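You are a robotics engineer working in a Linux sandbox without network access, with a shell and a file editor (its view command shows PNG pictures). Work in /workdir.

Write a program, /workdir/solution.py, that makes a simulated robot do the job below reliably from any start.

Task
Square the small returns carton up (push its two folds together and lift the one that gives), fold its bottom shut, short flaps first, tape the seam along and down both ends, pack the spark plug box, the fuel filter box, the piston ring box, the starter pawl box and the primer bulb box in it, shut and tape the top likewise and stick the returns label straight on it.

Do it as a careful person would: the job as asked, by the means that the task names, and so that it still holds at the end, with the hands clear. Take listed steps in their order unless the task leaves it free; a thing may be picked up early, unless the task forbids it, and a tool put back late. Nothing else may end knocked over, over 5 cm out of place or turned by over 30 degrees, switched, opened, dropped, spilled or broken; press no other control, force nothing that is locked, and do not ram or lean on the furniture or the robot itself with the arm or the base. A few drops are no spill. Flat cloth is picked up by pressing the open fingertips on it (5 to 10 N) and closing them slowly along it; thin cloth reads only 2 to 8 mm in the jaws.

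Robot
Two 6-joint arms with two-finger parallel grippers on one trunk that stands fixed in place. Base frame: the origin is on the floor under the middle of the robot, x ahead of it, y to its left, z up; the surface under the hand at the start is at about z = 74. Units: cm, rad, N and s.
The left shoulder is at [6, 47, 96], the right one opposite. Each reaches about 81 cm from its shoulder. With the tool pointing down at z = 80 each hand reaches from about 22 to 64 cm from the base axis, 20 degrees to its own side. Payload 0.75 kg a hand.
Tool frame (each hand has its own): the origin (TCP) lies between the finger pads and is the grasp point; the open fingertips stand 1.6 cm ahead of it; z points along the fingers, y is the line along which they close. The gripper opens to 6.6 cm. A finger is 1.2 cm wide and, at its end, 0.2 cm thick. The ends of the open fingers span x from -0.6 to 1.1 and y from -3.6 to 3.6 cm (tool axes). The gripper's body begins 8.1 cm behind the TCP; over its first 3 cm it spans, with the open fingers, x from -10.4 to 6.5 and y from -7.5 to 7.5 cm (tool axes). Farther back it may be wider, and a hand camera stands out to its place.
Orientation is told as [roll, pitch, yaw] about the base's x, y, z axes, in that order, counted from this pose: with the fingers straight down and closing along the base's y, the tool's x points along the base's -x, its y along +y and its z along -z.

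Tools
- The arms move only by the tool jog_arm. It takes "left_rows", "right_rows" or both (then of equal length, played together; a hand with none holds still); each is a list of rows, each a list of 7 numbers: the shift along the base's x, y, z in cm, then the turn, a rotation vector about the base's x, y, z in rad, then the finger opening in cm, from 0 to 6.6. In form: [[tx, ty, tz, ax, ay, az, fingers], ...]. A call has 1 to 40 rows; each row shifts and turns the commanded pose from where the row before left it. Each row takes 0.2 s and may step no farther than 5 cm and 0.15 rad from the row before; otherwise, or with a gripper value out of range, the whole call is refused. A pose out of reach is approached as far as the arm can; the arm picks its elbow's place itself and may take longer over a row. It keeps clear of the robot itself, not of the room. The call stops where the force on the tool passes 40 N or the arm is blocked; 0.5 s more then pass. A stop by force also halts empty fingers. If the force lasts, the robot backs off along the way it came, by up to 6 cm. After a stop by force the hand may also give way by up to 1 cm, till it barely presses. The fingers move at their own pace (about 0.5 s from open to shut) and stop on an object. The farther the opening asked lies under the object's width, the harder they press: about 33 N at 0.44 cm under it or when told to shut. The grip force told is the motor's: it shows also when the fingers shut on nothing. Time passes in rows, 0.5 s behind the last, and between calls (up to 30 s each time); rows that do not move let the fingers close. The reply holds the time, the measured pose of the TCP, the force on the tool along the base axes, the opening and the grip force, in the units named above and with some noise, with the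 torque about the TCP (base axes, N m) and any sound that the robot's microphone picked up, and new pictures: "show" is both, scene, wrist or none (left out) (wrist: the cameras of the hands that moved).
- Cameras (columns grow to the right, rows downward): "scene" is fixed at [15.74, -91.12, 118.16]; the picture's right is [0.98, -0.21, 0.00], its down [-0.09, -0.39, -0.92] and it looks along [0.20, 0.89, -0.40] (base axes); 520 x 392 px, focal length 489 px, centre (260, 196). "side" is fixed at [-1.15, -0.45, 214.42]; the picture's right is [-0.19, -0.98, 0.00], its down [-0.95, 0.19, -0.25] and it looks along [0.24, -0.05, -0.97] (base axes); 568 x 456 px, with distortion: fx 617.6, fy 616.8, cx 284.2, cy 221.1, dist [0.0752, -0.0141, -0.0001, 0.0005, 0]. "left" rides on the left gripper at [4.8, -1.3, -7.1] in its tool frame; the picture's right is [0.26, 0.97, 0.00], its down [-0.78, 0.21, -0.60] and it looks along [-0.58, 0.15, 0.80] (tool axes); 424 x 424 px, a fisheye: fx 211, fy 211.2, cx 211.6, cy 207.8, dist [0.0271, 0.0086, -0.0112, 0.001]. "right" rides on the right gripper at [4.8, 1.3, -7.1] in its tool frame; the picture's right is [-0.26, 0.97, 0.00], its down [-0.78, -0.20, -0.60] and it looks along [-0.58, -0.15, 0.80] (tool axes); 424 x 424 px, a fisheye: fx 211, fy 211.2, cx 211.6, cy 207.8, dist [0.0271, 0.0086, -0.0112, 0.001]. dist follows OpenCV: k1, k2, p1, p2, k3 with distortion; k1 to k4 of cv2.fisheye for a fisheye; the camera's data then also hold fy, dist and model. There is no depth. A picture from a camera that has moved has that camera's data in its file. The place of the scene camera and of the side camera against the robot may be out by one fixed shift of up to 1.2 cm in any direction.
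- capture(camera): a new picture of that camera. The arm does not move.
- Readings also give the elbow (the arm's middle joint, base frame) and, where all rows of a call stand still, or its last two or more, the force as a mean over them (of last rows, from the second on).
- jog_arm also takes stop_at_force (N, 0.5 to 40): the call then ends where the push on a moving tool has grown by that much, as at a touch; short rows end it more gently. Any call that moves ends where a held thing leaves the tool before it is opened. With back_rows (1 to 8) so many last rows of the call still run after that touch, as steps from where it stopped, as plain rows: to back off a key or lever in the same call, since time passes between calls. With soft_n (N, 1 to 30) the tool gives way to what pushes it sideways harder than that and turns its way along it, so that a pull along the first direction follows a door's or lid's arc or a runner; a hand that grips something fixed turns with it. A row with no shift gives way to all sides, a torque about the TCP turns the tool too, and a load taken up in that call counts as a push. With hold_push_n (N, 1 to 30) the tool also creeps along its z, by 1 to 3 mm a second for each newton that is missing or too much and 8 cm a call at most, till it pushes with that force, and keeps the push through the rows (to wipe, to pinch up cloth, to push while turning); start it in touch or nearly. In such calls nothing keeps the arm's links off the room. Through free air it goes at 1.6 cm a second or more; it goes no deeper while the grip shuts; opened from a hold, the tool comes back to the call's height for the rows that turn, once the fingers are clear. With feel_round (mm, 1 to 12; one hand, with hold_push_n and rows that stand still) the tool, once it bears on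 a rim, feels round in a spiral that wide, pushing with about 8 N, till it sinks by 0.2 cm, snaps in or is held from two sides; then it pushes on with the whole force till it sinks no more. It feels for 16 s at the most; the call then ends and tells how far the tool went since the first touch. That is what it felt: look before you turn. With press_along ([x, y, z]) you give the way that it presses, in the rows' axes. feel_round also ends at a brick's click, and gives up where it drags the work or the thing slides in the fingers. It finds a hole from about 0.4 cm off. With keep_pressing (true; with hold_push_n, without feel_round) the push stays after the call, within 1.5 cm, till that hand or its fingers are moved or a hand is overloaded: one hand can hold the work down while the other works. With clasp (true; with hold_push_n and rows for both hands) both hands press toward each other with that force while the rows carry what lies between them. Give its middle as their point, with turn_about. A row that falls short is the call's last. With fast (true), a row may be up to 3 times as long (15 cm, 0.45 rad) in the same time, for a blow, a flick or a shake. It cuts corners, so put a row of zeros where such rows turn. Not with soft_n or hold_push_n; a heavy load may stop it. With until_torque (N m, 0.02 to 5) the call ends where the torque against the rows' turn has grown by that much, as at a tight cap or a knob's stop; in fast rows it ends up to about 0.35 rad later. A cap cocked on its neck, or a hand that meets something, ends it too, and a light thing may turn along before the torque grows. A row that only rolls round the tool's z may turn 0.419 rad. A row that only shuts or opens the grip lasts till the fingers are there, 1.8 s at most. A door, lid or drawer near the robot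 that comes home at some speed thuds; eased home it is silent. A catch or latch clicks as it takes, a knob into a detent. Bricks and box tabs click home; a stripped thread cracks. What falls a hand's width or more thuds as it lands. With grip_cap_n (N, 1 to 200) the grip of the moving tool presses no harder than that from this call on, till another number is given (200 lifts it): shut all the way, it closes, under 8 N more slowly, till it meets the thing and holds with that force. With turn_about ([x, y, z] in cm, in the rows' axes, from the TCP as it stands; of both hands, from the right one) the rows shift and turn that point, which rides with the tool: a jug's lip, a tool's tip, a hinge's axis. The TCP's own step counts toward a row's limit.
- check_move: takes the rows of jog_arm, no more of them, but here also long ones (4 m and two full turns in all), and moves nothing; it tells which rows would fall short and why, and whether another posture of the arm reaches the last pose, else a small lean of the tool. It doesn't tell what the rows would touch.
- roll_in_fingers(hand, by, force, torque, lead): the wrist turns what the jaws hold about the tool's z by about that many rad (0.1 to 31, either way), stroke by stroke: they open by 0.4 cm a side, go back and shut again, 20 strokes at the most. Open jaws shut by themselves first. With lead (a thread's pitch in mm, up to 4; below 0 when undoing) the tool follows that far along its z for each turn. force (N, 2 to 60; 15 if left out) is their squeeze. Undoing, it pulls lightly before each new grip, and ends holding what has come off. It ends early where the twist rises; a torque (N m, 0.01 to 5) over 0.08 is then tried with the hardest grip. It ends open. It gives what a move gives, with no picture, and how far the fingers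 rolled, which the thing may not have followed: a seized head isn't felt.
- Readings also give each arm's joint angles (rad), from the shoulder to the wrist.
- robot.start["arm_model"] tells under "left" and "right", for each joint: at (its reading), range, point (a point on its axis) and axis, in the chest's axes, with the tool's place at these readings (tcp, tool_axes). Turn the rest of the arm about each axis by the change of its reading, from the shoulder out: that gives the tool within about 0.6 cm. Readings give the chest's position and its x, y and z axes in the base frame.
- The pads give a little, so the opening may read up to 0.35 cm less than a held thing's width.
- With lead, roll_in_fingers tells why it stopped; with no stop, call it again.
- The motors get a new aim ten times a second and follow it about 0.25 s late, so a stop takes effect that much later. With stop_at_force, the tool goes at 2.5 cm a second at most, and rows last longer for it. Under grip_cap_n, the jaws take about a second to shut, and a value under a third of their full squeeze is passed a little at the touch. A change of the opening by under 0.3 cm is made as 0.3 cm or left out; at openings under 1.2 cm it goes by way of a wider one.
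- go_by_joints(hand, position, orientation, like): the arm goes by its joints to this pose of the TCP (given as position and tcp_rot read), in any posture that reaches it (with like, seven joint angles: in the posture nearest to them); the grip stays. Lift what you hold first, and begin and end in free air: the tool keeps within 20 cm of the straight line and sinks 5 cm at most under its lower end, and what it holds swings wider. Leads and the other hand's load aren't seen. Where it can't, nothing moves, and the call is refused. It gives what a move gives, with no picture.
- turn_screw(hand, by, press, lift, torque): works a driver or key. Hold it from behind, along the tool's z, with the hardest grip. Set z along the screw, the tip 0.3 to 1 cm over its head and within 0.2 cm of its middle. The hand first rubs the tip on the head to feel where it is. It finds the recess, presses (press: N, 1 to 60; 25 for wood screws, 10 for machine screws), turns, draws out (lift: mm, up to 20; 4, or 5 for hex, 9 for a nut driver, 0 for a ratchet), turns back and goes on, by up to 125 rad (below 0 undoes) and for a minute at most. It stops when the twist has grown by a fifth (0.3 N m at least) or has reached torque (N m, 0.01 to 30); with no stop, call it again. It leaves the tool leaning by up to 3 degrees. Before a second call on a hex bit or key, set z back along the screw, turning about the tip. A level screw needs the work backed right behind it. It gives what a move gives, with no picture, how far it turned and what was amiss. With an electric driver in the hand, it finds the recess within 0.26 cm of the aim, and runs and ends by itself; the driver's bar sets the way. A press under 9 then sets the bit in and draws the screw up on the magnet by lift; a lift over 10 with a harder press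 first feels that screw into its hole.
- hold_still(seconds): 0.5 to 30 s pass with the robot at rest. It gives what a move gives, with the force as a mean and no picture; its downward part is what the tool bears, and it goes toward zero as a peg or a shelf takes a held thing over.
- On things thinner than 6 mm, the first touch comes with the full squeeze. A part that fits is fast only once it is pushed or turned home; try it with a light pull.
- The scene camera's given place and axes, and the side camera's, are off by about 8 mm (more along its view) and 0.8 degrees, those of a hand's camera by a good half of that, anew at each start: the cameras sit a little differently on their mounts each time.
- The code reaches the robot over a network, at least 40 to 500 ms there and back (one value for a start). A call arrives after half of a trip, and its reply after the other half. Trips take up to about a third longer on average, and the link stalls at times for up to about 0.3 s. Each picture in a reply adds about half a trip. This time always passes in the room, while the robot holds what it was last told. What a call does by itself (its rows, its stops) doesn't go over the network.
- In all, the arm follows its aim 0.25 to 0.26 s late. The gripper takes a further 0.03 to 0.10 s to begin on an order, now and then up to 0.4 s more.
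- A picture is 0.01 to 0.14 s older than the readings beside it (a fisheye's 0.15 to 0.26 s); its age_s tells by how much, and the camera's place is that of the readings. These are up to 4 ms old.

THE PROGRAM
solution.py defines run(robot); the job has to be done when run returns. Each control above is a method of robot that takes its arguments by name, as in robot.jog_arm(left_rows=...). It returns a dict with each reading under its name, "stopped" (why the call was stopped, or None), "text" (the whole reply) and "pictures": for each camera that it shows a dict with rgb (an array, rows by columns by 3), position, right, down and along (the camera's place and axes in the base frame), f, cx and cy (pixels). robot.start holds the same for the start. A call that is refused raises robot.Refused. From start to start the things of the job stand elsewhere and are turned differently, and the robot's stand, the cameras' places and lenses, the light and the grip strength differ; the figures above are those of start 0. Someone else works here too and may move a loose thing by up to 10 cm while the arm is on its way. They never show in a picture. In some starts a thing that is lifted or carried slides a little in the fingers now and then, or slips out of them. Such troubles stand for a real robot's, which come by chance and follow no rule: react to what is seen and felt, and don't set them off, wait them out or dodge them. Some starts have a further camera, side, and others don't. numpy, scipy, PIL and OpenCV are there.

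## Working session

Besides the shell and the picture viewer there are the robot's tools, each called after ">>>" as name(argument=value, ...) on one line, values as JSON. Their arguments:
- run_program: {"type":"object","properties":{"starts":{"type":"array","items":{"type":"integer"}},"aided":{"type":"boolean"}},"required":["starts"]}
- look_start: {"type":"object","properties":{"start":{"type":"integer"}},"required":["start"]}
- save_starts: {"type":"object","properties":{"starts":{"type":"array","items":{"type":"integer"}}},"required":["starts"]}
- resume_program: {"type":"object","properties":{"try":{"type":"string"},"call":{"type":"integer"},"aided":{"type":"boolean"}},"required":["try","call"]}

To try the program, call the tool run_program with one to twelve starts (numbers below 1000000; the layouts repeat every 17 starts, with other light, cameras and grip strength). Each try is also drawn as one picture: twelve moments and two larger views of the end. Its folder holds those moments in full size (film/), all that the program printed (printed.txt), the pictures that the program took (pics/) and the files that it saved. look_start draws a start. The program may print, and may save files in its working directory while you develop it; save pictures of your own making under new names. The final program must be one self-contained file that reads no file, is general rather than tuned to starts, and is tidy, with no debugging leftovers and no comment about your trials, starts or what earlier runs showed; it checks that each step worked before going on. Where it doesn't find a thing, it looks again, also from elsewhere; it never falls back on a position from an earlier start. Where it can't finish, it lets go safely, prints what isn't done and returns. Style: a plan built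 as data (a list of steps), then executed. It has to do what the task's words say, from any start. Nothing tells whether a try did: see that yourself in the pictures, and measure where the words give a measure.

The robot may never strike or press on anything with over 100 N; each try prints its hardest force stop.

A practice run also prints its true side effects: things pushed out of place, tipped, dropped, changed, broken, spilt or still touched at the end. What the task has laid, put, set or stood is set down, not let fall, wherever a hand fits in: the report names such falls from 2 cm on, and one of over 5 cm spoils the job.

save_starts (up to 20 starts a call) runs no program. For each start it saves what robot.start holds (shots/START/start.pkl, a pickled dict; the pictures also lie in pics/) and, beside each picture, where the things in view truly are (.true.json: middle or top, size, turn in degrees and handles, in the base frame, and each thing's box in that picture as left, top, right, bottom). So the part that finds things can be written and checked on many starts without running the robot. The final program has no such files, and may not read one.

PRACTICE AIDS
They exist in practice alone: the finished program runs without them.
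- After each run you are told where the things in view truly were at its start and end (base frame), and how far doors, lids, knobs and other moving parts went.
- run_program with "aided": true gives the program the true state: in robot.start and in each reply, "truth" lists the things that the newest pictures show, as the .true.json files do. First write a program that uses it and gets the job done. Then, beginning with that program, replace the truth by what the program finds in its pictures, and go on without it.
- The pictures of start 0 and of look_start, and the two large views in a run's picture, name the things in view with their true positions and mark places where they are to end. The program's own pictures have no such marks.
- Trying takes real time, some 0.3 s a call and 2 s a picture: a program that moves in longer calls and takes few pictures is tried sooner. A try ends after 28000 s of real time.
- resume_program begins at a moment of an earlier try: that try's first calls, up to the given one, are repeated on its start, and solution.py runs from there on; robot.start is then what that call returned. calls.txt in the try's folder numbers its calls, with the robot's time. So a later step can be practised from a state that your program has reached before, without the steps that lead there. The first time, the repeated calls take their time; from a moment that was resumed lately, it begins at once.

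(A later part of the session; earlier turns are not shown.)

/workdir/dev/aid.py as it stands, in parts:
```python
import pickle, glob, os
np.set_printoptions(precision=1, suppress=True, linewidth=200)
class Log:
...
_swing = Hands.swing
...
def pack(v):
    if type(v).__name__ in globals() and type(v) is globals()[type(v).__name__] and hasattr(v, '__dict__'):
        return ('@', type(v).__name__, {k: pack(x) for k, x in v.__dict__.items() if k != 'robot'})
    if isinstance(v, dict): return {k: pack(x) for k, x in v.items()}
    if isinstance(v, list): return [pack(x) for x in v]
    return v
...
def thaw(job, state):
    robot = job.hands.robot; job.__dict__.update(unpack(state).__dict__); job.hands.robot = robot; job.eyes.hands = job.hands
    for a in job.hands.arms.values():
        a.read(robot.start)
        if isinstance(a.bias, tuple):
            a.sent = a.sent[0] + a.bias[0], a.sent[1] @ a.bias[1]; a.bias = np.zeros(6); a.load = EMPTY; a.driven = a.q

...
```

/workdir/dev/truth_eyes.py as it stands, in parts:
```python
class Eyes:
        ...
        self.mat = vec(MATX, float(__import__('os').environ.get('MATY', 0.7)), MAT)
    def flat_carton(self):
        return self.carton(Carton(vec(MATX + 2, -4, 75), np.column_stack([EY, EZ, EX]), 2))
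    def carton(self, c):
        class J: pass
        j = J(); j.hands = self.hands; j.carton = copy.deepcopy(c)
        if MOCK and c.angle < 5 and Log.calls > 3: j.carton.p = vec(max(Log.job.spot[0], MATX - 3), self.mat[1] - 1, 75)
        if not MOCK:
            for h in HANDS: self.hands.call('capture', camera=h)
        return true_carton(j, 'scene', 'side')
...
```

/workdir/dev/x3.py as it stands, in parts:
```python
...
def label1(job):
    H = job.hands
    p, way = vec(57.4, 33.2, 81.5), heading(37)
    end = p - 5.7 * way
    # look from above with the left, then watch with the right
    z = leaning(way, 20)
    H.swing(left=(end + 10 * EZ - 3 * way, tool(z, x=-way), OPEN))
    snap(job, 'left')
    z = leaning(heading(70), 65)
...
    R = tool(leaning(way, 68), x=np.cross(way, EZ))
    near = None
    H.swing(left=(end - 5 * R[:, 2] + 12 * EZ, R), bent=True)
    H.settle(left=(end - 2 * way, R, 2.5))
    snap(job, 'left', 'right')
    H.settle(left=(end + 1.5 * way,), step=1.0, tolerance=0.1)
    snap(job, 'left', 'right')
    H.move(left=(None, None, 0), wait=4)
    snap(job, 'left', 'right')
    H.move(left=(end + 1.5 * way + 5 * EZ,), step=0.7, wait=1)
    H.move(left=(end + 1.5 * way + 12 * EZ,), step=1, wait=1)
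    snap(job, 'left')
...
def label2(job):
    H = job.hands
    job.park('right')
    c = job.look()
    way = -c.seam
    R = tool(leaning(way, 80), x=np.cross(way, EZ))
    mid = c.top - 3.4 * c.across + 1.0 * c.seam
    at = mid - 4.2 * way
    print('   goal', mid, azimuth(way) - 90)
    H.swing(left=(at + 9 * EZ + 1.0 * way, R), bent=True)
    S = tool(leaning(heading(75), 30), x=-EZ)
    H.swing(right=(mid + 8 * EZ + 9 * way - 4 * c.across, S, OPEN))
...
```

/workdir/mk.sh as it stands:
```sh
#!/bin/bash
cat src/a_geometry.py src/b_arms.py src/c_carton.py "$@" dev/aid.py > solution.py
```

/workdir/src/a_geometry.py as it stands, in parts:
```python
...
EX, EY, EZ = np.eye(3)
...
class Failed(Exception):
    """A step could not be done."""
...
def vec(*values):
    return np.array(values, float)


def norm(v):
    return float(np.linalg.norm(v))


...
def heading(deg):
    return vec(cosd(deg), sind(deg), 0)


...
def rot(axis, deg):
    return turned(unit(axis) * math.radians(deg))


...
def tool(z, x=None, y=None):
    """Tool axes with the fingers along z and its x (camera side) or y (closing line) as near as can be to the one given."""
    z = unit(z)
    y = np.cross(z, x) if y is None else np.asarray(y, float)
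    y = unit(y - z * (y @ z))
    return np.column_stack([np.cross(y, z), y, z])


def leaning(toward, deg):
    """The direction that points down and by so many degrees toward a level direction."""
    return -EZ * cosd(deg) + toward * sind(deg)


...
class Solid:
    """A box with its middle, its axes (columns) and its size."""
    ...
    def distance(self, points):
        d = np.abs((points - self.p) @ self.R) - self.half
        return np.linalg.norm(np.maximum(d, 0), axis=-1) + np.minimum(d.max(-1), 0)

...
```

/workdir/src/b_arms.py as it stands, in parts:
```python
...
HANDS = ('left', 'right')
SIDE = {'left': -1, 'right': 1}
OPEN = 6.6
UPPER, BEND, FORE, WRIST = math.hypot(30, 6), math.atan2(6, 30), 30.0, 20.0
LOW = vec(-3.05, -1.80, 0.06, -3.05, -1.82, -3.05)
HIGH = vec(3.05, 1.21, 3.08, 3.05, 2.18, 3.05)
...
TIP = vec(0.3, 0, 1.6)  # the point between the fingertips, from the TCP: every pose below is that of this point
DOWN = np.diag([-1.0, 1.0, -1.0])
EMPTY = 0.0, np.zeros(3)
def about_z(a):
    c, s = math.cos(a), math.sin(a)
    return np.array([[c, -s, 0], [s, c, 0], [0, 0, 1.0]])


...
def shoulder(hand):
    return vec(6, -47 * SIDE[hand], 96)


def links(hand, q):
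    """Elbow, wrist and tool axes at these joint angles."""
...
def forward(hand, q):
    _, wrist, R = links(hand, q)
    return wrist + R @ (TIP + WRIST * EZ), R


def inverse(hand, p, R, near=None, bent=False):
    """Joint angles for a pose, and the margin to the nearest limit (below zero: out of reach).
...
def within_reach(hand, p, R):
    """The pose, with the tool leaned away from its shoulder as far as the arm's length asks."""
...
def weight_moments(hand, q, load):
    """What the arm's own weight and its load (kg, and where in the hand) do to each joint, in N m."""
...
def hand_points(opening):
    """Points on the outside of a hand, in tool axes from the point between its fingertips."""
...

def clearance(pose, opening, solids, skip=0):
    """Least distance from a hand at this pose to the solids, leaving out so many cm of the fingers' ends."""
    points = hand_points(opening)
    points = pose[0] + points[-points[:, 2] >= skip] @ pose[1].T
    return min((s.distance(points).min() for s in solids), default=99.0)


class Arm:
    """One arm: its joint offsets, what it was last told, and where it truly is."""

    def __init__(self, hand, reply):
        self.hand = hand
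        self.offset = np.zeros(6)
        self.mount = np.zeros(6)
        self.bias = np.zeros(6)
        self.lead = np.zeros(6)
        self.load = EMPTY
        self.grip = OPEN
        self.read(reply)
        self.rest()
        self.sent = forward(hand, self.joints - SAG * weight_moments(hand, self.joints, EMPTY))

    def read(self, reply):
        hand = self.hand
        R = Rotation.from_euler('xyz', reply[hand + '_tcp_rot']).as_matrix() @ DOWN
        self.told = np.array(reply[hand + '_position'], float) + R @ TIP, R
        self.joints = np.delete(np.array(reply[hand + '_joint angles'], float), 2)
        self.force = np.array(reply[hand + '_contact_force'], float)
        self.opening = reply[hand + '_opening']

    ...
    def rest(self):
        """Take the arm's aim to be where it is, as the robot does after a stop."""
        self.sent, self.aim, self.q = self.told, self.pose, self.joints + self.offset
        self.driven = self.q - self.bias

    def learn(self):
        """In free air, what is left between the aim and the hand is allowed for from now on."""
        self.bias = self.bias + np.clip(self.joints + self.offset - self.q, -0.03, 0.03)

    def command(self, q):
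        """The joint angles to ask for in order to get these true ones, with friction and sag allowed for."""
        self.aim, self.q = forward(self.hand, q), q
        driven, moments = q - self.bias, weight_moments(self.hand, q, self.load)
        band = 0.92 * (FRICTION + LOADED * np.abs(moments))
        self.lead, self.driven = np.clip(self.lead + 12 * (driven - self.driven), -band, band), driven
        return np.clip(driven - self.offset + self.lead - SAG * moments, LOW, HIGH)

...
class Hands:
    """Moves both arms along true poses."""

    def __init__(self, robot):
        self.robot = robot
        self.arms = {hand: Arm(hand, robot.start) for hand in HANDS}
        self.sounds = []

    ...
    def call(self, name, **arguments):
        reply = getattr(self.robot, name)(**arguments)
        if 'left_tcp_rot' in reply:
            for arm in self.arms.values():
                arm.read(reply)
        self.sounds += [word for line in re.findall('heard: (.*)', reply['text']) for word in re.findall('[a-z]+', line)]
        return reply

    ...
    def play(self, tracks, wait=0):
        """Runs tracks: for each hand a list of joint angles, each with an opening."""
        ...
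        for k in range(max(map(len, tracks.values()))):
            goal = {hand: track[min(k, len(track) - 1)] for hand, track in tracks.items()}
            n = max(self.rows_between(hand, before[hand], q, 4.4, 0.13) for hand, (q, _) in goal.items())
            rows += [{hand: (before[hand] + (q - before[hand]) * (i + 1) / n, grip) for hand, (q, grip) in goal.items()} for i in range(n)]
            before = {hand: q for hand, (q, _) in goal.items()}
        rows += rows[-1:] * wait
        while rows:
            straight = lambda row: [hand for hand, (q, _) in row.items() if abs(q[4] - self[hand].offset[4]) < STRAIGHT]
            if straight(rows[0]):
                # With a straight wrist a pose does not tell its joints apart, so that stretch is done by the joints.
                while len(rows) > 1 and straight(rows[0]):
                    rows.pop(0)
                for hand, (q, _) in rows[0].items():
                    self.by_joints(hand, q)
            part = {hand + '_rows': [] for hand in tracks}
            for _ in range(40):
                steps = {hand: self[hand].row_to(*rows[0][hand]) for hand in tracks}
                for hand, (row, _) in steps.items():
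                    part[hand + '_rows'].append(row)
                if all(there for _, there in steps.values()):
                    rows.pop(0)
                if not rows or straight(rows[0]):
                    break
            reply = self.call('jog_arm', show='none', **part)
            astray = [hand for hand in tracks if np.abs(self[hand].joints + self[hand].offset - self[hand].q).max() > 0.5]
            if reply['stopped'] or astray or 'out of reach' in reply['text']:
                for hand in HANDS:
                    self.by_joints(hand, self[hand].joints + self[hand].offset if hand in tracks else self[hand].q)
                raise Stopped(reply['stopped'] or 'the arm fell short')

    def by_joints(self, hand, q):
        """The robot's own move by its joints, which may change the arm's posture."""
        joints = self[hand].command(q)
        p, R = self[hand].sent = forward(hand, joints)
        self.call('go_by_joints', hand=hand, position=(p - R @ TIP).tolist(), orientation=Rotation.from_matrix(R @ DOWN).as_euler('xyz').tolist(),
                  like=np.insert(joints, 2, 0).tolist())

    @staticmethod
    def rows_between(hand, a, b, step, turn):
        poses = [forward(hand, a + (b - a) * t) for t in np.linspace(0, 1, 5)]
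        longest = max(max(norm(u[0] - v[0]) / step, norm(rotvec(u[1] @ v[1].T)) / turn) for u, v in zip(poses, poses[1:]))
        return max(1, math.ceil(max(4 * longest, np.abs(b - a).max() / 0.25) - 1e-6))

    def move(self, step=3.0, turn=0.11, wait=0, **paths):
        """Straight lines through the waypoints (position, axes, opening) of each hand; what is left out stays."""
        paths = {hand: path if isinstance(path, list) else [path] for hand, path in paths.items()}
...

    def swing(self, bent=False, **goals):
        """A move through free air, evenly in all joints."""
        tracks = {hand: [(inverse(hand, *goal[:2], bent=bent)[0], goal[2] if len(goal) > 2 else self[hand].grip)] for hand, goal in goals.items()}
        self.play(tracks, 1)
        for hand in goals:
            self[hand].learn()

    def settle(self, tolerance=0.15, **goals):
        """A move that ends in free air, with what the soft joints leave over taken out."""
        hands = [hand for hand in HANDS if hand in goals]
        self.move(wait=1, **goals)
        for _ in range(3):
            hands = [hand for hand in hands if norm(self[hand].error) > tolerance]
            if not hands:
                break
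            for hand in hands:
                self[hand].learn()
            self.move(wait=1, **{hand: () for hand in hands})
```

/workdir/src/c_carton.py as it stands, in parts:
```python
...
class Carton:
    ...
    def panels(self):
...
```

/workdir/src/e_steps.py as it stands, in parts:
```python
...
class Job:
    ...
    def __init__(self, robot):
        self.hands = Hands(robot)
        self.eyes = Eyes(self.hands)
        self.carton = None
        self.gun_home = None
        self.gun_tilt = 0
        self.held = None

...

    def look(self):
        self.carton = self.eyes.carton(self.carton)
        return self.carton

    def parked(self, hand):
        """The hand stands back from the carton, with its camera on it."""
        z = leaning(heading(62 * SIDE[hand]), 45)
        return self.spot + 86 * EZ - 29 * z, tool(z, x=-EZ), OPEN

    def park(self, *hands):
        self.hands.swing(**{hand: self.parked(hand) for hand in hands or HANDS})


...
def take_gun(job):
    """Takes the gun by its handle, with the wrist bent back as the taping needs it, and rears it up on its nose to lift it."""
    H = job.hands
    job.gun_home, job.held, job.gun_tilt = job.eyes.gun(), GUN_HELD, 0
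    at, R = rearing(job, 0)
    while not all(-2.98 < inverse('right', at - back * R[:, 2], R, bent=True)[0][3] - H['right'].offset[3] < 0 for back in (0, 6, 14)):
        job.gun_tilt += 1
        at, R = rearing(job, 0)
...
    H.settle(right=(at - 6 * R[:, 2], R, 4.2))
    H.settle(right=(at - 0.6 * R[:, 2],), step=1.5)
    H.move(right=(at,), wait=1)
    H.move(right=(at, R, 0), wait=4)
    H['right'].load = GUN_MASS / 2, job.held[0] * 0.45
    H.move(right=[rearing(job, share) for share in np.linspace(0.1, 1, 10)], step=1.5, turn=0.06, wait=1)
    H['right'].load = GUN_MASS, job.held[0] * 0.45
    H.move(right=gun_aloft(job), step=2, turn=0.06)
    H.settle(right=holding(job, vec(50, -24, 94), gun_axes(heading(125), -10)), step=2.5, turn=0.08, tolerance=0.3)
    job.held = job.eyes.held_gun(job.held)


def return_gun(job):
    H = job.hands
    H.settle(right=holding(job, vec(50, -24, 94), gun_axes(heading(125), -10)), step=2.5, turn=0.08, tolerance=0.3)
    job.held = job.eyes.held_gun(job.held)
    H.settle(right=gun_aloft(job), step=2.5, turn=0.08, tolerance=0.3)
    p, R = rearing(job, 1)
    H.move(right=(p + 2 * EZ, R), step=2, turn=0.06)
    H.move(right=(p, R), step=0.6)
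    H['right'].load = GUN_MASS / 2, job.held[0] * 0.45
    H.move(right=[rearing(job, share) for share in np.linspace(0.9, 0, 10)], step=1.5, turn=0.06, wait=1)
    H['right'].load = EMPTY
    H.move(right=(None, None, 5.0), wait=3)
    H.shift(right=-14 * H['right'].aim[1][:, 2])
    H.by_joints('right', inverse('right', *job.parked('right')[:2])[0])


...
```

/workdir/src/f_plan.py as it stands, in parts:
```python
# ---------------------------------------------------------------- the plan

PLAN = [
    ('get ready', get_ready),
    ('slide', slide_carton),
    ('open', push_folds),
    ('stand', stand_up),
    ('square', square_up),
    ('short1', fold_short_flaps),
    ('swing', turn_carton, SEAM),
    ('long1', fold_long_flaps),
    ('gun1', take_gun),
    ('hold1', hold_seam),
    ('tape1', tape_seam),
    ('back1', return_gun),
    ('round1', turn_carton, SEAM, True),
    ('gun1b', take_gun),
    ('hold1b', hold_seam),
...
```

>>> resume_program(try="051_start0", call=611, aided=true)

```text
start 0: the program crashed; ended at 1190 s after 5 calls; force stops 0; side effects: none; picture: runs/055_start0/film.png
truly, at the start (base frame, cm): spark plug box middle [31.5, 33.1, 75.3], turned 164.0 degrees; small returns carton inside top [40.7, 3.6, 82.0], turned -96.0 degrees; fuel filter box middle [41.8, 29.2, 75.7], turned -172.0 degrees; piston ring box middle [31.1, -32.0, 75.0], turned -162.0 degrees; starter pawl box middle [32.7, -45.3, 75.2], turned -3.0 degrees; primer bulb box middle [44.4, -26.8, 75.6], turned -94.0 degrees; returns label middle [57.4, 33.2, 81.5], turned -53.0 degrees; small returns carton left bottom flap middle [37.0, 7.5, 75.0], turned to 0.0 degrees (shut 90.0, open 0.0); small returns carton back bottom flap middle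 [34.8, -10.9, 75.3], turned to 0.0 degrees (shut 90.0, open 0.0); small returns carton left wall middle [45.4, 6.7, 75.0], turned to 2.0 degrees (shut 90.0, open 0.0); small returns carton right bottom flap middle [34.8, -14.4, 74.6], turned to -0.0 degrees (shut 90.0, open 0.0); small returns carton front bottom flap middle [36.2, 4.0, 74.4], turned to 0.0 degrees (shut 90.0, open 0.0); small returns carton back wall middle [43.6, -11.8, 75.3], turned to 178.0 degrees (shut 90.0, open 0.0); small returns carton right wall middle [43.3, -15.3, 74.6], turned to 2.0 degrees (shut 90.0, open 0.0); small returns carton left top flap middle [53.9, 5.8, 75.0], turned to 0.0 degrees (shut 90.0, open 0.0); label feeder middle [59.5, 34.8, 77.7], turned -53.0 degrees
truly, at the end (base frame, cm): small returns carton middle [45.1, 7.2, 79.4], turned -53.0 degrees; returns label middle [57.4, 33.2, 81.5], turned -53.0 degrees; small returns carton front top flap middle [42.0, 4.9, 84.5], turned to 90.3 degrees (shut 90.0, open 0.0); small returns carton left top flap middle [34.8, 8.3, 84.1], turned to 90.5 degrees (shut 90.0, open 0.0); small returns carton back top flap middle [36.2, -0.3, 84.5], turned to 90.4 degrees (shut 90.0, open 0.0); small returns carton left wall middle [32.4, 11.2, 79.4], turned to 87.5 degrees (shut 90.0, open 0.0); small returns carton right top flap middle [43.4, -3.7, 84.0], turned to 92.0 degrees (shut 90.0, open 0.0); small returns carton back wall middle [33.2, -2.6, 79.4], turned to 92.5 degrees (shut 90.0, open 0.0); small returns carton right wall middle [45.8, -6.7, 79.4], turned to 87.5 degrees (shut 90.0, open 0.0); carton leaflet middle [70.1, 1.2, 87.3], turned -90.0 degrees; label feeder middle [59.5, 34.8, 77.7], turned -53.0 degrees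; red tape gun middle [50.9, -29.2, 76.9], turned 11.0 degrees
truly, parts that move: small returns carton left bottom flap turns from 90 (shut) to 0 (open) degrees: 0 at the start, 0 to 0 on the way, 0 at the end; small returns carton back bottom flap turns from 90 (shut) to 0 (open) degrees: 0 at the start, 0 to 0 on the way, 0 at the end; small returns carton left wall turns from 90 (shut) to 0 (open) degrees: 2 at the start, 2 to 87.5 on the way, 87.5 at the end; small returns carton right bottom flap turns from 90 (shut) to 0 (open) degrees: -0 at the start, -0 to -0 on the way, -0 at the end; small returns carton front bottom flap turns from 90 (shut) to 0 (open) degrees: 0 at the start, 0 to 0 on the way, 0 at the end; small returns carton back wall turns from 90 (shut) to 0 (open) degrees: 178 at the start, 92.5 to 178 on the way, 92.5 at the end; small returns carton right wall turns from 90 (shut) to 0 (open) degrees: 2 at the start, 2 to 87.5 on the way, 87.5 at the end; small returns carton left top flap turns from 90 (shut) to 0 (open) degrees: 0 at the start, 0 to 90.5 on the way, 90.5 at the end
resumed after back2b 01182.00_29_22_107_29_-17_107.pkl 01181.70_29_22_107_28_-17_107
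#612 l[50.4 28.  92.1] e[-0.   0.   0.6] r0 lag0.7 F[-5  3 -1] o6.59  
   LABEL [('returns label', {'centre': [57.4, 33.2, 81.5], 'size': [7.6, 11.4, 0.0], 'yaw': -53.0, 'tilt': 0, 'foot_top_z': [81.4, 81.6]})]
#614 r[44.1 12.1 92.4] e[0.1 0.1 0.4] r0 lag1.2 F[-2 -4  2] o6.57  
#615 l[53.5  6.8 96.6] e[ 0.1  0.1 -0.1] r0 lag0.5 F[ 1 -1  2] o6.59  
Traceback (most recent call last):
  File "solution.py", line 1201, in run
    try: step(job, *args)
         ~~~~^^^^^^^^^^^^
  File "solution.py", line 1071, in label1
    H.swing(left=(end - 5 * R[:, 2] + 12 * EZ, R), bent=True)
    ~~~~~~~^^^^^^^^^^^^^^^^^^^^^^^^^^^^^^^^^^^^^^^^^^^^^^^^^^
  File "solution.py", line 1148, in swing
    Log.free = True; r = _swing(self, **k); Log.free = False; return r
                         ~~~~~~^^^^^^^^^^^
  File "solution.py", line 379, in swing
    self.play(tracks, 1)
    ~~~~~~~~~^^^^^^^^^^^
  File "solution.py", line 314, in play
    self.by_joints(hand, q)
    ~~~~~~~~~~~~~~^^^^^^^^^
  File "solution.py", line 335, in by_joints
    self.call('go_by_joints', hand=hand, position=(p - R @ TIP).tolist(), orientation=Rotation.from_matrix(R @ DOWN).as_euler('xyz').tolist(),
    ~~~~~~~~~^^^^^^^^^^^^^^^^^^^^^^^^^^^^^^^^^^^^^^^^^^^^^^^^^^^^^^^^^^^^^^^^^^^^^^^^^^^^^^^^^^^^^^^^^^^^^^^^^^^^^^^^^^^^^^^^^^^^^^^^^^^^^^^^^
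  File "solution.py", line 1125, in call
    r = _call(self, name, **a); Log.calls += 1; Log.last = r if 'left_tcp_rot' in r else {**Log.last, **r}
  File "solution.py", line 286, in call
    reply = getattr(self.robot, name)(**arguments)
Refused: it found no way there; nothing moved
```

```bash
cd /workdir && python - <<'E'
s=open('src/b_arms.py').read()
old=s[s.index("def clearance(pose"):s.index("class Arm:")]
new='''def arm_solids(hand, q, opening):
    elbow, wrist, R = links(hand, q)
    parts = (((0, 0, -1.5), (3, opening + 2, 3)), ((0, 0, -6), (6, opening + 4.6, 6.4)), ((-0.3, 0, -10.9), (6, 15.4, 3.3)),
             ((4.6, 0, -9.4), (3.6, 4.6, 2.8)), ((-8, 0, -13.6), (6.4, 4.6, 4.8)), ((-0.3, 0, -18.5), (6, 6, 12)))
    solids = [Solid(wrist + R @ (TIP + WRIST * EZ + middle), R, size) for middle, size in parts]
    level = about_z(SIDE[hand] * q[0])[:, 1]
    return solids + [Solid((a + b) / 2, tool(b - a, y=level), (7, 7, norm(b - a) + 4)) for a, b in ((shoulder(hand), elbow), (elbow, wrist))]


def clearance(hand, qs, outline, solids):
    """For each set of joint angles, the least distance from the hand's outline and the forearm to the solids."""
    points = []
    for q in qs:
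        elbow, wrist, R = links(hand, q)
        points.append(np.vstack([wrist + (outline + TIP + WRIST * EZ) @ R.T, np.linspace(elbow, wrist, 6)]))
    radius = np.r_[np.zeros(len(outline)), np.full(6, 3.5)]
    return np.min([(solid.distance(np.array(points)) - radius).min(1) for solid in solids], axis=0)


'''
s=s.replace(old,new)
s=s.replace("        self.load = EMPTY\n        self.grip = OPEN\n","        self.load = EMPTY\n        self.cargo = np.zeros((0, 3))\n        self.adrift = False\n        self.grip = OPEN\n")
s=s.replace('''    def __init__(self, robot):
        self.robot = robot
''','''    def __init__(self, robot, obstacles):
        self.robot, self.obstacles = robot, obstacles
''')
s=s.replace('''        reply = getattr(self.robot, name)(**arguments)
''','''        try:
            reply = getattr(self.robot, name)(**arguments)
        except self.robot.Refused as refusal:
            raise Failed(str(refusal))
''')
s=s.replace('''            if straight(rows[0]):
                # With a straight wrist a pose does not tell its joints apart, so that stretch is done by the joints.
                while len(rows) > 1 and straight(rows[0]):
                    rows.pop(0)
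                for hand, (q, _) in rows[0].items():
                    self.by_joints(hand, q)
''','''            # With a straight wrist a pose does not tell its joints apart, so that stretch is done by the joints.
            beyond = next((k for k, row in enumerate(rows) if not straight(row)), len(rows) - 1)
            if straight(rows[0]) and all([self.by_joints(hand, q) for hand, (q, _) in rows[beyond].items()]):
                rows = rows[beyond:]
''')
s=s.replace('''                for hand in HANDS:
                    self.by_joints(hand, self[hand].joints + self[hand].offset if hand in tracks else self[hand].q)
''','''                for hand, arm in self.arms.items():
                    if not self.by_joints(hand, arm.joints + arm.offset if hand in tracks else arm.q):
                        arm.rest()
                        arm.adrift = True
''')
old=s[s.index("    def by_joints"):s.index("    @staticmethod")]
new='''    def by_joints(self, hand, q):
        """The robot's own move by its joints, which also settles what the arm was last told. Tells whether the robot took it."""
        arm = copy.copy(self[hand])
        joints = arm.command(q)
        p, R = forward(hand, joints)
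        try:
            self.call('go_by_joints', hand=hand, position=(p - R @ TIP).tolist(), like=np.insert(joints, 2, 0).tolist(),
                      orientation=Rotation.from_matrix(R @ DOWN).as_euler('xyz').tolist())
        except Failed:
            return False
        self[hand].command(q)
        self[hand].sent, self[hand].adrift = (p, R), False
        return True

'''
s=s.replace(old,new)
old=s[s.index("    def swing"):s.index("    def settle")]
new='''    def room(self, route, grips, solids):
        """By how much a route of joint angles keeps more than its due distance from the solids and from the other arm."""
        samples = {hand: [self[hand].q] for hand in HANDS}
        for a, b in zip(route, route[1:]):
            n = max(self.rows_between(hand, a[hand], b[hand], 3, 0.2) for hand in a)
            for hand in HANDS:
                samples[hand] += list(np.linspace(a[hand], b[hand], n + 1)[1:]) if hand in a else [self[hand].q] * n
        spare = 9
        for hand, other in (HANDS, HANDS[::-1]):
            if hand in grips:
                qs, outline = samples[hand], np.vstack([hand_points(grips[hand])[::2], self[hand].cargo])
                gaps = np.minimum(clearance(hand, qs, outline, solids), [
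                    clearance(hand, [q], outline, arm_solids(other, o, grips.get(other, self[other].grip)))[0] for q, o in zip(qs, samples[other])])
                steps = np.arange(len(qs))
                due = np.minimum(3, np.minimum(gaps[0] + 0.3 * steps, gaps[-1] + 0.3 * steps[::-1]))
                strain = max(weight_moments(hand, q, self[hand].load)[1] for q in qs[1:-1] or qs)
                spare = min(spare, (gaps - due).min(), 12.5 - strain)
        return spare

    def swing(self, bent=False, **goals):
        """A move through free air, evenly in all joints, by a detour where something is in the way."""
        grips = {hand: goal[2] if len(goal) > 2 else self[hand].grip for hand, goal in goals.items()}
        start, end = {hand: self[hand].q for hand in goals}, {hand: inverse(hand, *goal[:2], bent=bent)[0] for hand, goal in goals.items()}
        solids, rng = self.obstacles(), np.random.default_rng(0)

        def raised(qs, up):
            poses = {hand: forward(hand, q) for hand, q in qs.items()}
            return {hand: np.clip(inverse(hand, *within_reach(hand, p + up * EZ, R), qs[hand])[0], LOW + 0.1, HIGH - 0.1) for hand, (p, R) in poses.items()}

        def routes():
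            yield start, end
            for up in (5, 10, 16):
                yield start, raised(start, up), raised(end, up), end
            for k in range(60):
                a, b = raised(start, rng.uniform(0, 12)), raised(end, rng.uniform(0, 12))
                via = {hand: (a[hand] + b[hand]) / 2 + rng.normal(vec(-0.5, -0.5, -0.3, 0, 0, 0)) * (0.15 + k / 150) for hand in goals}
                yield start, a, {hand: np.clip(q, LOW + 0.1, HIGH - 0.1) for hand, q in via.items()}, b, end

        best = -99, None
        for route in routes():
            best = max(best, (self.room(route, grips, solids), route), key=lambda pair: pair[0])
            if best[0] > -0.5:
                break
        if best[0] < -2.5:
            raise Failed('there is no way for the %s hand' % ' and '.join(goals))
        self.play({hand: [(qs[hand], grips[hand]) for qs in best[1][1:]] for hand in goals}, 1)
        for hand in goals:
            if self[hand].adrift:
                self.by_joints(hand, self[hand].q)
            self[hand].learn()

'''
s=s.replace(old,new)
open('src/b_arms.py','w').write(s)

s=open('src/e_steps.py').read()
s=s.replace("self.hands = Hands(robot)","self.hands = Hands(robot, self.obstacles)")
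s=s.replace('''    def look(self):''','''    def obstacles(self):
        return self.eyes.obstacles() + (list(self.carton.panels().values()) if self.carton else [])

    def look(self):''')
s=s.replace("    H.by_joints('right', inverse('right', at - 14 * R[:, 2], R, bent=True)[0])\n","    H.swing(right=(at - 14 * R[:, 2], R), bent=True)\n")
s=s.replace("    H.by_joints('right', inverse('right', *job.parked('right')[:2])[0])\n","    job.park('right')\n")
open('src/e_steps.py','w').write(s)
s=open('dev/truth_eyes.py').read()
s=s.replace("    def flat_carton(self):","""    def obstacles(self):
        B, mat = rot(EY, 30), self.mat
        return [Solid(vec(-13, 0, 63.3), np.eye(3), (60, 160, 40)), Solid(mat + vec(21, 0, -10.2), np.eye(3), (80, 200, 20)),
                Solid(mat + vec(18, 0, 0) + 15 * B[:, 2], B, (0.5, 42, 30)), Solid((59.5, 34.8, 77.7), rot(EZ, -53), (12, 12, 7.5)),
                Solid(mat + vec(12, -31.5, 2.7), rot(EZ, 10), (30, 12, 5.8))]
    def flat_carton(self):""")
open('dev/truth_eyes.py','w').write(s)
s=open('dev/aid.py').read()
s=s.replace("if k != 'robot'})","if k not in ('robot', 'obstacles')})")
s=s.replace("job.hands.robot = robot;","job.hands.robot = robot; job.hands.obstacles = job.obstacles;")
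s=s.replace("        a.read(robot.start)\n","        a.read(robot.start); a.__dict__.setdefault('cargo', np.zeros((0, 3))); a.__dict__.setdefault('adrift', False)\n")
s=s.replace("""    Log.free = True; r = _swing(self, **k); Log.free = False; return r
""","""    Log.rooms = []; t = time.process_time(); r = _swing(self, **k)
    if len(Log.rooms) > 1: print('   detour', len(Log.rooms), '%.1f -> %.1f' % (Log.rooms[0], max(Log.rooms)), '%.1fs' % (time.process_time() - t))
    return r
_room = Hands.room
def room(self, *a):
    Log.rooms.append(_room(self, *a)); return Log.rooms[-1]
Hands.room = room
""").replace("import pickle, glob, os","import pickle, glob, os, time")
open('dev/aid.py','w').write(s)
s=open('dev/x3.py').read()
s=s.replace("""    z = leaning(heading(70), 65)
    H.swing(right=(*within_reach('right', vec(44, 12, 92), tool(z, x=-EZ)), OPEN))
""","")
open('dev/x3.py','w').write(s)
E
./mk.sh dev/truth_eyes.py src/e_steps.py src/f_plan.py dev/x3.py; time python mock.py - 2>&1 | grep -E 'detour|==|FAIL|Error|line' | cut -c1-200 | tr '\n' ';'
```

```text
== get ready ;== slide ;== open table1.9;== stand ;== square lim0.9 reach1.8;== short1 ;== swing ;== long1 reach1.8;== gun1 pitch1.3 lim0.2;== hold1 ;== tape1 ;== back1 pitch1.3 lim0.2;== round1 ;== gun1b pitch1.3 lim0.2;== hold1b ;== tape1b ;== back1b pitch1.3 lim0.2;== straight ;== over feeder1.4;   detour 2 -1.0 -> 0.7 0.1s;== swing2 ;== spread reach1.8;== piston ring box pitch1.3;== starter pawl box pitch0.7 lim0.5;== primer bulb box gun1.9;== fuel filter box feeder-0.1;== spark plug box lim0.2 reach1.8;== short2 pitch1.9;== long2 lim1.6 reach1.8;== gun2 pitch1.3 lim0.2;== hold2 pitch1.5;== tape2 pitch1.7;== back2 pitch1.3 lim0.2;== round2 ;== gun2b pitch1.3 lim0.2;== hold2b pitch1.5;== tape2b pitch1.7;== back2b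 pitch1.3 lim0.2;== label1 pitch1.4;   detour 2 -2.2 -> 0.2 0.1s;== label2 ;
real	0m13.020s
user	0m13.049s
sys	0m0.068s
```

>>> resume_program(try="051_start0", call=611, aided=true)

```text
start 0: the program ran to its end; ended at 1245 s after 71 calls; force stops 0; side effects: none; picture: runs/056_start0/film.png
truly, at the start (base frame, cm): spark plug box middle [31.5, 33.1, 75.3], turned 164.0 degrees; small returns carton inside top [40.7, 3.6, 82.0], turned -96.0 degrees; fuel filter box middle [41.8, 29.2, 75.7], turned -172.0 degrees; piston ring box middle [31.1, -32.0, 75.0], turned -162.0 degrees; starter pawl box middle [32.7, -45.3, 75.2], turned -3.0 degrees; primer bulb box middle [44.4, -26.8, 75.6], turned -94.0 degrees; returns label middle [57.4, 33.2, 81.5], turned -53.0 degrees; small returns carton left bottom flap middle [37.0, 7.5, 75.0], turned to 0.0 degrees (shut 90.0, open 0.0); small returns carton back bottom flap middle [34.8, -10.9, 75.3], turned to 0.0 degrees (shut 90.0, open 0.0); small returns carton left wall middle [45.4, 6.7, 75.0], turned to 2.0 degrees (shut 90.0, open 0.0); small returns carton right bottom flap middle [34.8, -14.4, 74.6], turned to -0.0 degrees (shut 90.0, open 0.0); small returns carton front bottom flap middle [36.2, 4.0, 74.4], turned to 0.0 degrees (shut 90.0, open 0.0); small returns carton back wall middle [43.6, -11.8, 75.3], turned to 178.0 degrees (shut 90.0, open 0.0); small returns carton right wall middle [43.3, -15.3, 74.6], turned to 2.0 degrees (shut 90.0, open 0.0); small returns carton left top flap middle [53.9, 5.8, 75.0], turned to 0.0 degrees (shut 90.0, open 0.0); label feeder middle [59.5, 34.8, 77.7], turned -53.0 degrees
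truly, at the end (base frame, cm): small returns carton middle [45.1, 7.2, 79.4], turned -53.0 degrees; returns label middle [34.5, 1.0, 84.7], turned -144.0 degrees; small returns carton left top flap middle [34.8, 8.4, 84.1], turned to 90.4 degrees (shut 90.0, open 0.0); small returns carton back top flap middle [36.2, -0.2, 84.5], turned to 90.3 degrees (shut 90.0, open 0.0); small returns carton left wall middle [32.4, 11.3, 79.4], turned to 87.5 degrees (shut 90.0, open 0.0); small returns carton right top flap middle [43.4, -3.6, 84.0], turned to 92.0 degrees (shut 90.0, open 0.0); small returns carton back wall middle [33.2, -2.5, 79.4], turned to 92.5 degrees (shut 90.0, open 0.0); small returns carton front top flap middle [42.0, 5.0, 84.5], turned to 90.3 degrees (shut 90.0, open 0.0); small returns carton right wall middle [45.8, -6.6, 79.4], turned to 87.5 degrees (shut 90.0, open 0.0); red tape gun middle [50.9, -29.2, 76.9], turned 11.0 degrees
truly, parts that move: small returns carton left bottom flap turns from 90 (shut) to 0 (open) degrees: 0 at the start, 0 to 89.8 on the way, 89.7 at the end; small returns carton back bottom flap turns from 90 (shut) to 0 (open) degrees: 0 at the start, 0 to 90.1 on the way, 90 at the end; small returns carton left wall turns from 90 (shut) to 0 (open) degrees: 2 at the start, 2 to 87.5 on the way, 87.5 at the end; small returns carton right bottom flap turns from 90 (shut) to 0 (open) degrees: -0 at the start, -0 to -0 on the way, -0 at the end; small returns carton front bottom flap turns from 90 (shut) to 0 (open) degrees: 0 at the start, 0 to 0 on the way, 0 at the end; small returns carton back wall turns from 90 (shut) to 0 (open) degrees: 178 at the start, 92.5 to 178 on the way, 92.5 at the end; small returns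 carton right wall turns from 90 (shut) to 0 (open) degrees: 2 at the start, 2 to 87.5 on the way, 87.5 at the end; small returns carton left top flap turns from 90 (shut) to 0 (open) degrees: 0 at the start, 0 to 90.5 on the way, 90.4 at the end
  1 -4] o0.03  
#646 l[33.8  3.7 90.5] e[-0.1  0.1  0.1] r0 lag2.6 F[ 0  0 -4] o0.03  
   LABEL [('returns label', {'centre': [35.1, 0.5, 88.9], 'size': [7.6, 11.4, 0.0], 'yaw': -143.0, 'tilt': 26, 'foot_top_z': [86.7, 91.0]})]
#650 l[33.6  3.9 88. ] e[-0.  -0.1  0.4] r1 lag0.2 F[ 1 -3  2] o0.03  
   LABEL [('returns label', {'centre': [34.9, 0.7, 86.6], 'size': [7.6, 11.4, 0.0], 'yaw': -144.0, 'tilt': 23, 'foot_top_z': [84.6, 88.5]})]
#653 l[33.3  4.  86.8] e[-0.1 -0.2  0.3] r1 lag0.3 F[ 1 -2  3] o0.03  
   LABEL [('returns label', {'centre': [34.7, 0.6, 85.9], 'size': [7.6, 11.4, 0.0], 'yaw': -144.0, 'tilt': 15, 'foot_top_z': [84.6, 87.2]})]
#657 r[38.4 -2.3 87.4] e[-0.   0.1  0. ] r0 lag0.9 F[-5 -5  0] o4.47  
#658 r[38.3 -2.  85.1] e[-0.1  0.4  1. ] r1 lag0.5 F[-1 -4 12] o4.52  
   LABEL [('returns label', {'centre': [34.6, 0.8, 85.9], 'size': [7.6, 11.4, 0.0], 'yaw': -144.0, 'tilt': 28, 'foot_top_z': [84.6, 87.1]})]
#661 r[37.  -0.3 85. ] e[0.  0.2 0.9] r1 lag0.5 F[ 1 -4 17] o4.55  
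   LABEL [('returns label', {'centre': [34.6, 0.8, 85.8], 'size': [7.6, 11.4, 0.0], 'yaw': -144.0, 'tilt': 27, 'foot_top_z': [84.6, 87.1]})]
#664 l[33.3  4.2 87.4] e[-0.1 -0.1  0.1] r0 lag1.9 F[ 2 -4 -6] o1.62  
   LABEL [('returns label', {'centre': [34.6, 0.8, 86.0], 'size': [7.6, 11.4, 0.0], 'yaw': -144.0, 'tilt': 20, 'foot_top_z': [84.6, 87.4]})]
#667 l[32.6  5.2 87.5] e[-0.1 -0.   0.3] r0 lag1.8 F[ 2 -3 -4] o1.62  
   LABEL [('returns label', {'centre': [34.6, 0.9, 85.9], 'size': [7.6, 11.4, 0.0], 'yaw': -144.0, 'tilt': 13, 'foot_top_z': [84.6, 87.1]})]
#670 l[30.8  7.6 87.4] e[-0.   0.   0.2] r1 lag1.7 F[ 2 -2 -4] o1.62  
   LABEL [('returns label', {'centre': [34.5, 1.0, 85.0], 'size': [7.6, 11.4, 0.0], 'yaw': -144.0, 'tilt': 7, 'foot_top_z': [84.6, 85.4]})]
#673 l[29.6  9.1 93.4] e[-0.  -0.1  0.1] r1 lag1.3 F[ 2 -2 -3] o1.62 r[36.9 -0.5 90.1] e[-0.1  0.1 -0. ] r0 lag3.1 F[-1  0 -1] o4.47  
#674 l[34.4 13.1 97.6] e[-0.2 -0.   0.3] r1 lag1.7 F[ 0  0 -3] o6.54 r[ 34.7  -5.7 100.5] e[-0.1  0.3  0. ] r0 lag1.9 F[3 3 1] o6.57  
#675 l[ 33.9  15.6 100.4] e[-0.7  2.5  3.1] r20 lag3.2 F[ 1 -1 -3] o6.54  
#676 r[ 33.1  -9.2 103.7] e[-1.7 -3.1  3.2] r13 lag3.7 F[4 2 1] o6.57  
#677 l[ 29.3  20.6 106.7] e[-0.2 -0.   0.2] r1 lag1.4 F[ 1 -1 -3] o6.54 r[ 29.5 -15.6 106.4] e[ 0.1  0.1 -0.1] r0 lag1.1 F[4 2 1] o6.57  
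   LABEL [('returns label', {'centre': [34.5, 1.0, 84.7], 'size': [7.6, 11.4, 0.0], 'yaw': -144.0, 'tilt': 0, 'foot_top_z': [84.6, 84.7]})]
== label2: call 682 t1245
```

```bash
cd /workdir; head -36 runs/056_start0/printed.txt | grep -v LABEL | cut -c1-170; ls runs/056_start0/pics | grep png | tr '\n' ' '; python mont.py 56 1.2 4 '*_right@-11:60,0,370,310' '*_right@-9:60,0,370,310' '*_right@-6:60,0,370,310' '*_right@-2:60,0,370,310' '*_left@-2:60,0,370,310' '*_left@-1:60,0,370,310' '*_right@-1:60,0,370,310' '*_side@-1:130,60,440,370'
```

```text
resumed after back2b 01182.00_29_22_107_29_-17_107.pkl 01181.70_29_22_107_28_-17_107
#612 l[50.4 28.  92.1] e[-0.   0.   0.6] r1 lag0.8 F[-5  3 -1] o6.59  
#614 l[53.5  6.8 96.7] e[ 0.1  0.1 -0. ] r0 lag0.4 F[1 1 2] o6.59  
#615 l[55.9  7.3 99.6] e[2.4 0.6 2.8] r19 lag3.5 F[0 0 1] o6.59  
#616 l[49.4 27.1 95.3] e[ 0.3  0.1 -0.1] r1 lag0.3 F[0 0 1] o6.59  
#617 l[51.1 28.7 81.5] e[-0.1  0.2  0. ] r0 lag0.6 F[-3  2  2] o2.46  
#618 l[51.1 28.5 81.4] e[-0.1 -0.1 -0.1] r0 lag1.7 F[-2  2 -1] o2.46  
#619 l[51.2 28.6 81.7] e[-0.1 -0.   0.2] r0 lag2.2 F[ 1 -1 -4] o2.46  
#620 l[51.2 28.7 81.7] e[-0.1  0.1  0.2] r0 lag0.3 F[ 1 -1  2] o2.46  
#623 l[53.8 30.7 81.6] e[-0.2  0.   0.1] r0 lag0.7 F[-3  3  2] o2.46  
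#624 l[54.  30.8 81.5] e[-0.   0.1  0. ] r0 lag0.7 F[-3  2  3] o2.46  
#625 l[54.  30.7 81.4] e[-0.1  0.1 -0.1] r0 lag1.0 F[ 2 -1  0] o2.46  
#626 l[53.9 30.7 81.4] e[-0.1  0.1 -0.1] r0 lag1.6 F[ 2 -1 -1] o2.46  
#629 l[54.1 30.8 82.5] e[0.1 0.2 1. ] r1 lag0.7 F[-4  1  8] o0.03  
#632 l[54.  30.7 86.4] e[-0.1 -0.  -0.1] r0 lag2.1 F[ 2 -3 -3] o0.03  
#633 l[54.1 30.5 93.3] e[ 0.1 -0.1 -0.2] r0 lag2.4 F[ 0  0 -3] o0.03  
== label1: call 635 t1209
#636 r[ 29.2 -15.7 106.6] e[-0.2 -0.1  0.1] r0 lag0.9 F[ 0  1 -2] o6.57  
   CARTON#640 [39.1  2.3 79.4] x az 126.9 el -0.0 z [  0   0 100] angle 87.5 fb90 ft90 rb89 rt92 bb90 bt90 lb89 lt90 fit 0.06 
   goal [35.8  1.  84.6] -143.09274780903806
#641 l[34.   3.7 93.4] e[ 0.2  0.1 -0.2] r0 lag1.9 F[ 1 -4 -4] o0.03  
#642 r[38.1 -8.7 92.6] e[ 0.1 -0.2 -0.1] r0 lag1.0 F[-4 -3  0] o6.57  
#643 l[33.7  3.5 90.7] e[-0.2 -0.1  0.2] r0 lag0.7 F[-1  2  4] o0.03  
#644 l[33.9  3.7 90.4] e[ 0.   0.1 -0.1] r0 lag0.3 F[ 0 -1  2] o0.03  
#645 l[33.8  3.7 90.3] e[-0.1  0.1 -0.2] r0 lag2.4 F[ 0  1 -4] o0.03  
#646 l[33.8  3.7 90.5] e[-0.1  0.1  0.1] r0 lag2.6 F[ 0  0 -4] o0.03  
#650 l[33.6  3.9 88. ] e[-0.  -0.1  0.4] r1 lag0.2 F[ 1 -3  2] o0.03  
#653 l[33.3  4.  86.8] e[-0.1 -0.2  0.3] r1 lag0.3 F[ 1 -2  3] o0.03  
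669_left.png 677_left.png 678_right.png 683_left.png 684_right.png 686_left.png 687_right.png 690_left.png 693_left.png 694_right.png 695_scene.png 696_side.png 703_left.png 704_right.png 705_side.png 707_left.png 708_right.png 710_left.png 711_right.png 712_scene.png 715_left.png 716_right.png 718_left.png 719_right.png 721_left.png 722_right.png 724_left.png 725_right.png 727_left.png 728_right.png 734_left.png 735_right.png 736_scene.png 737_side.png (744, 1488, 3)
```

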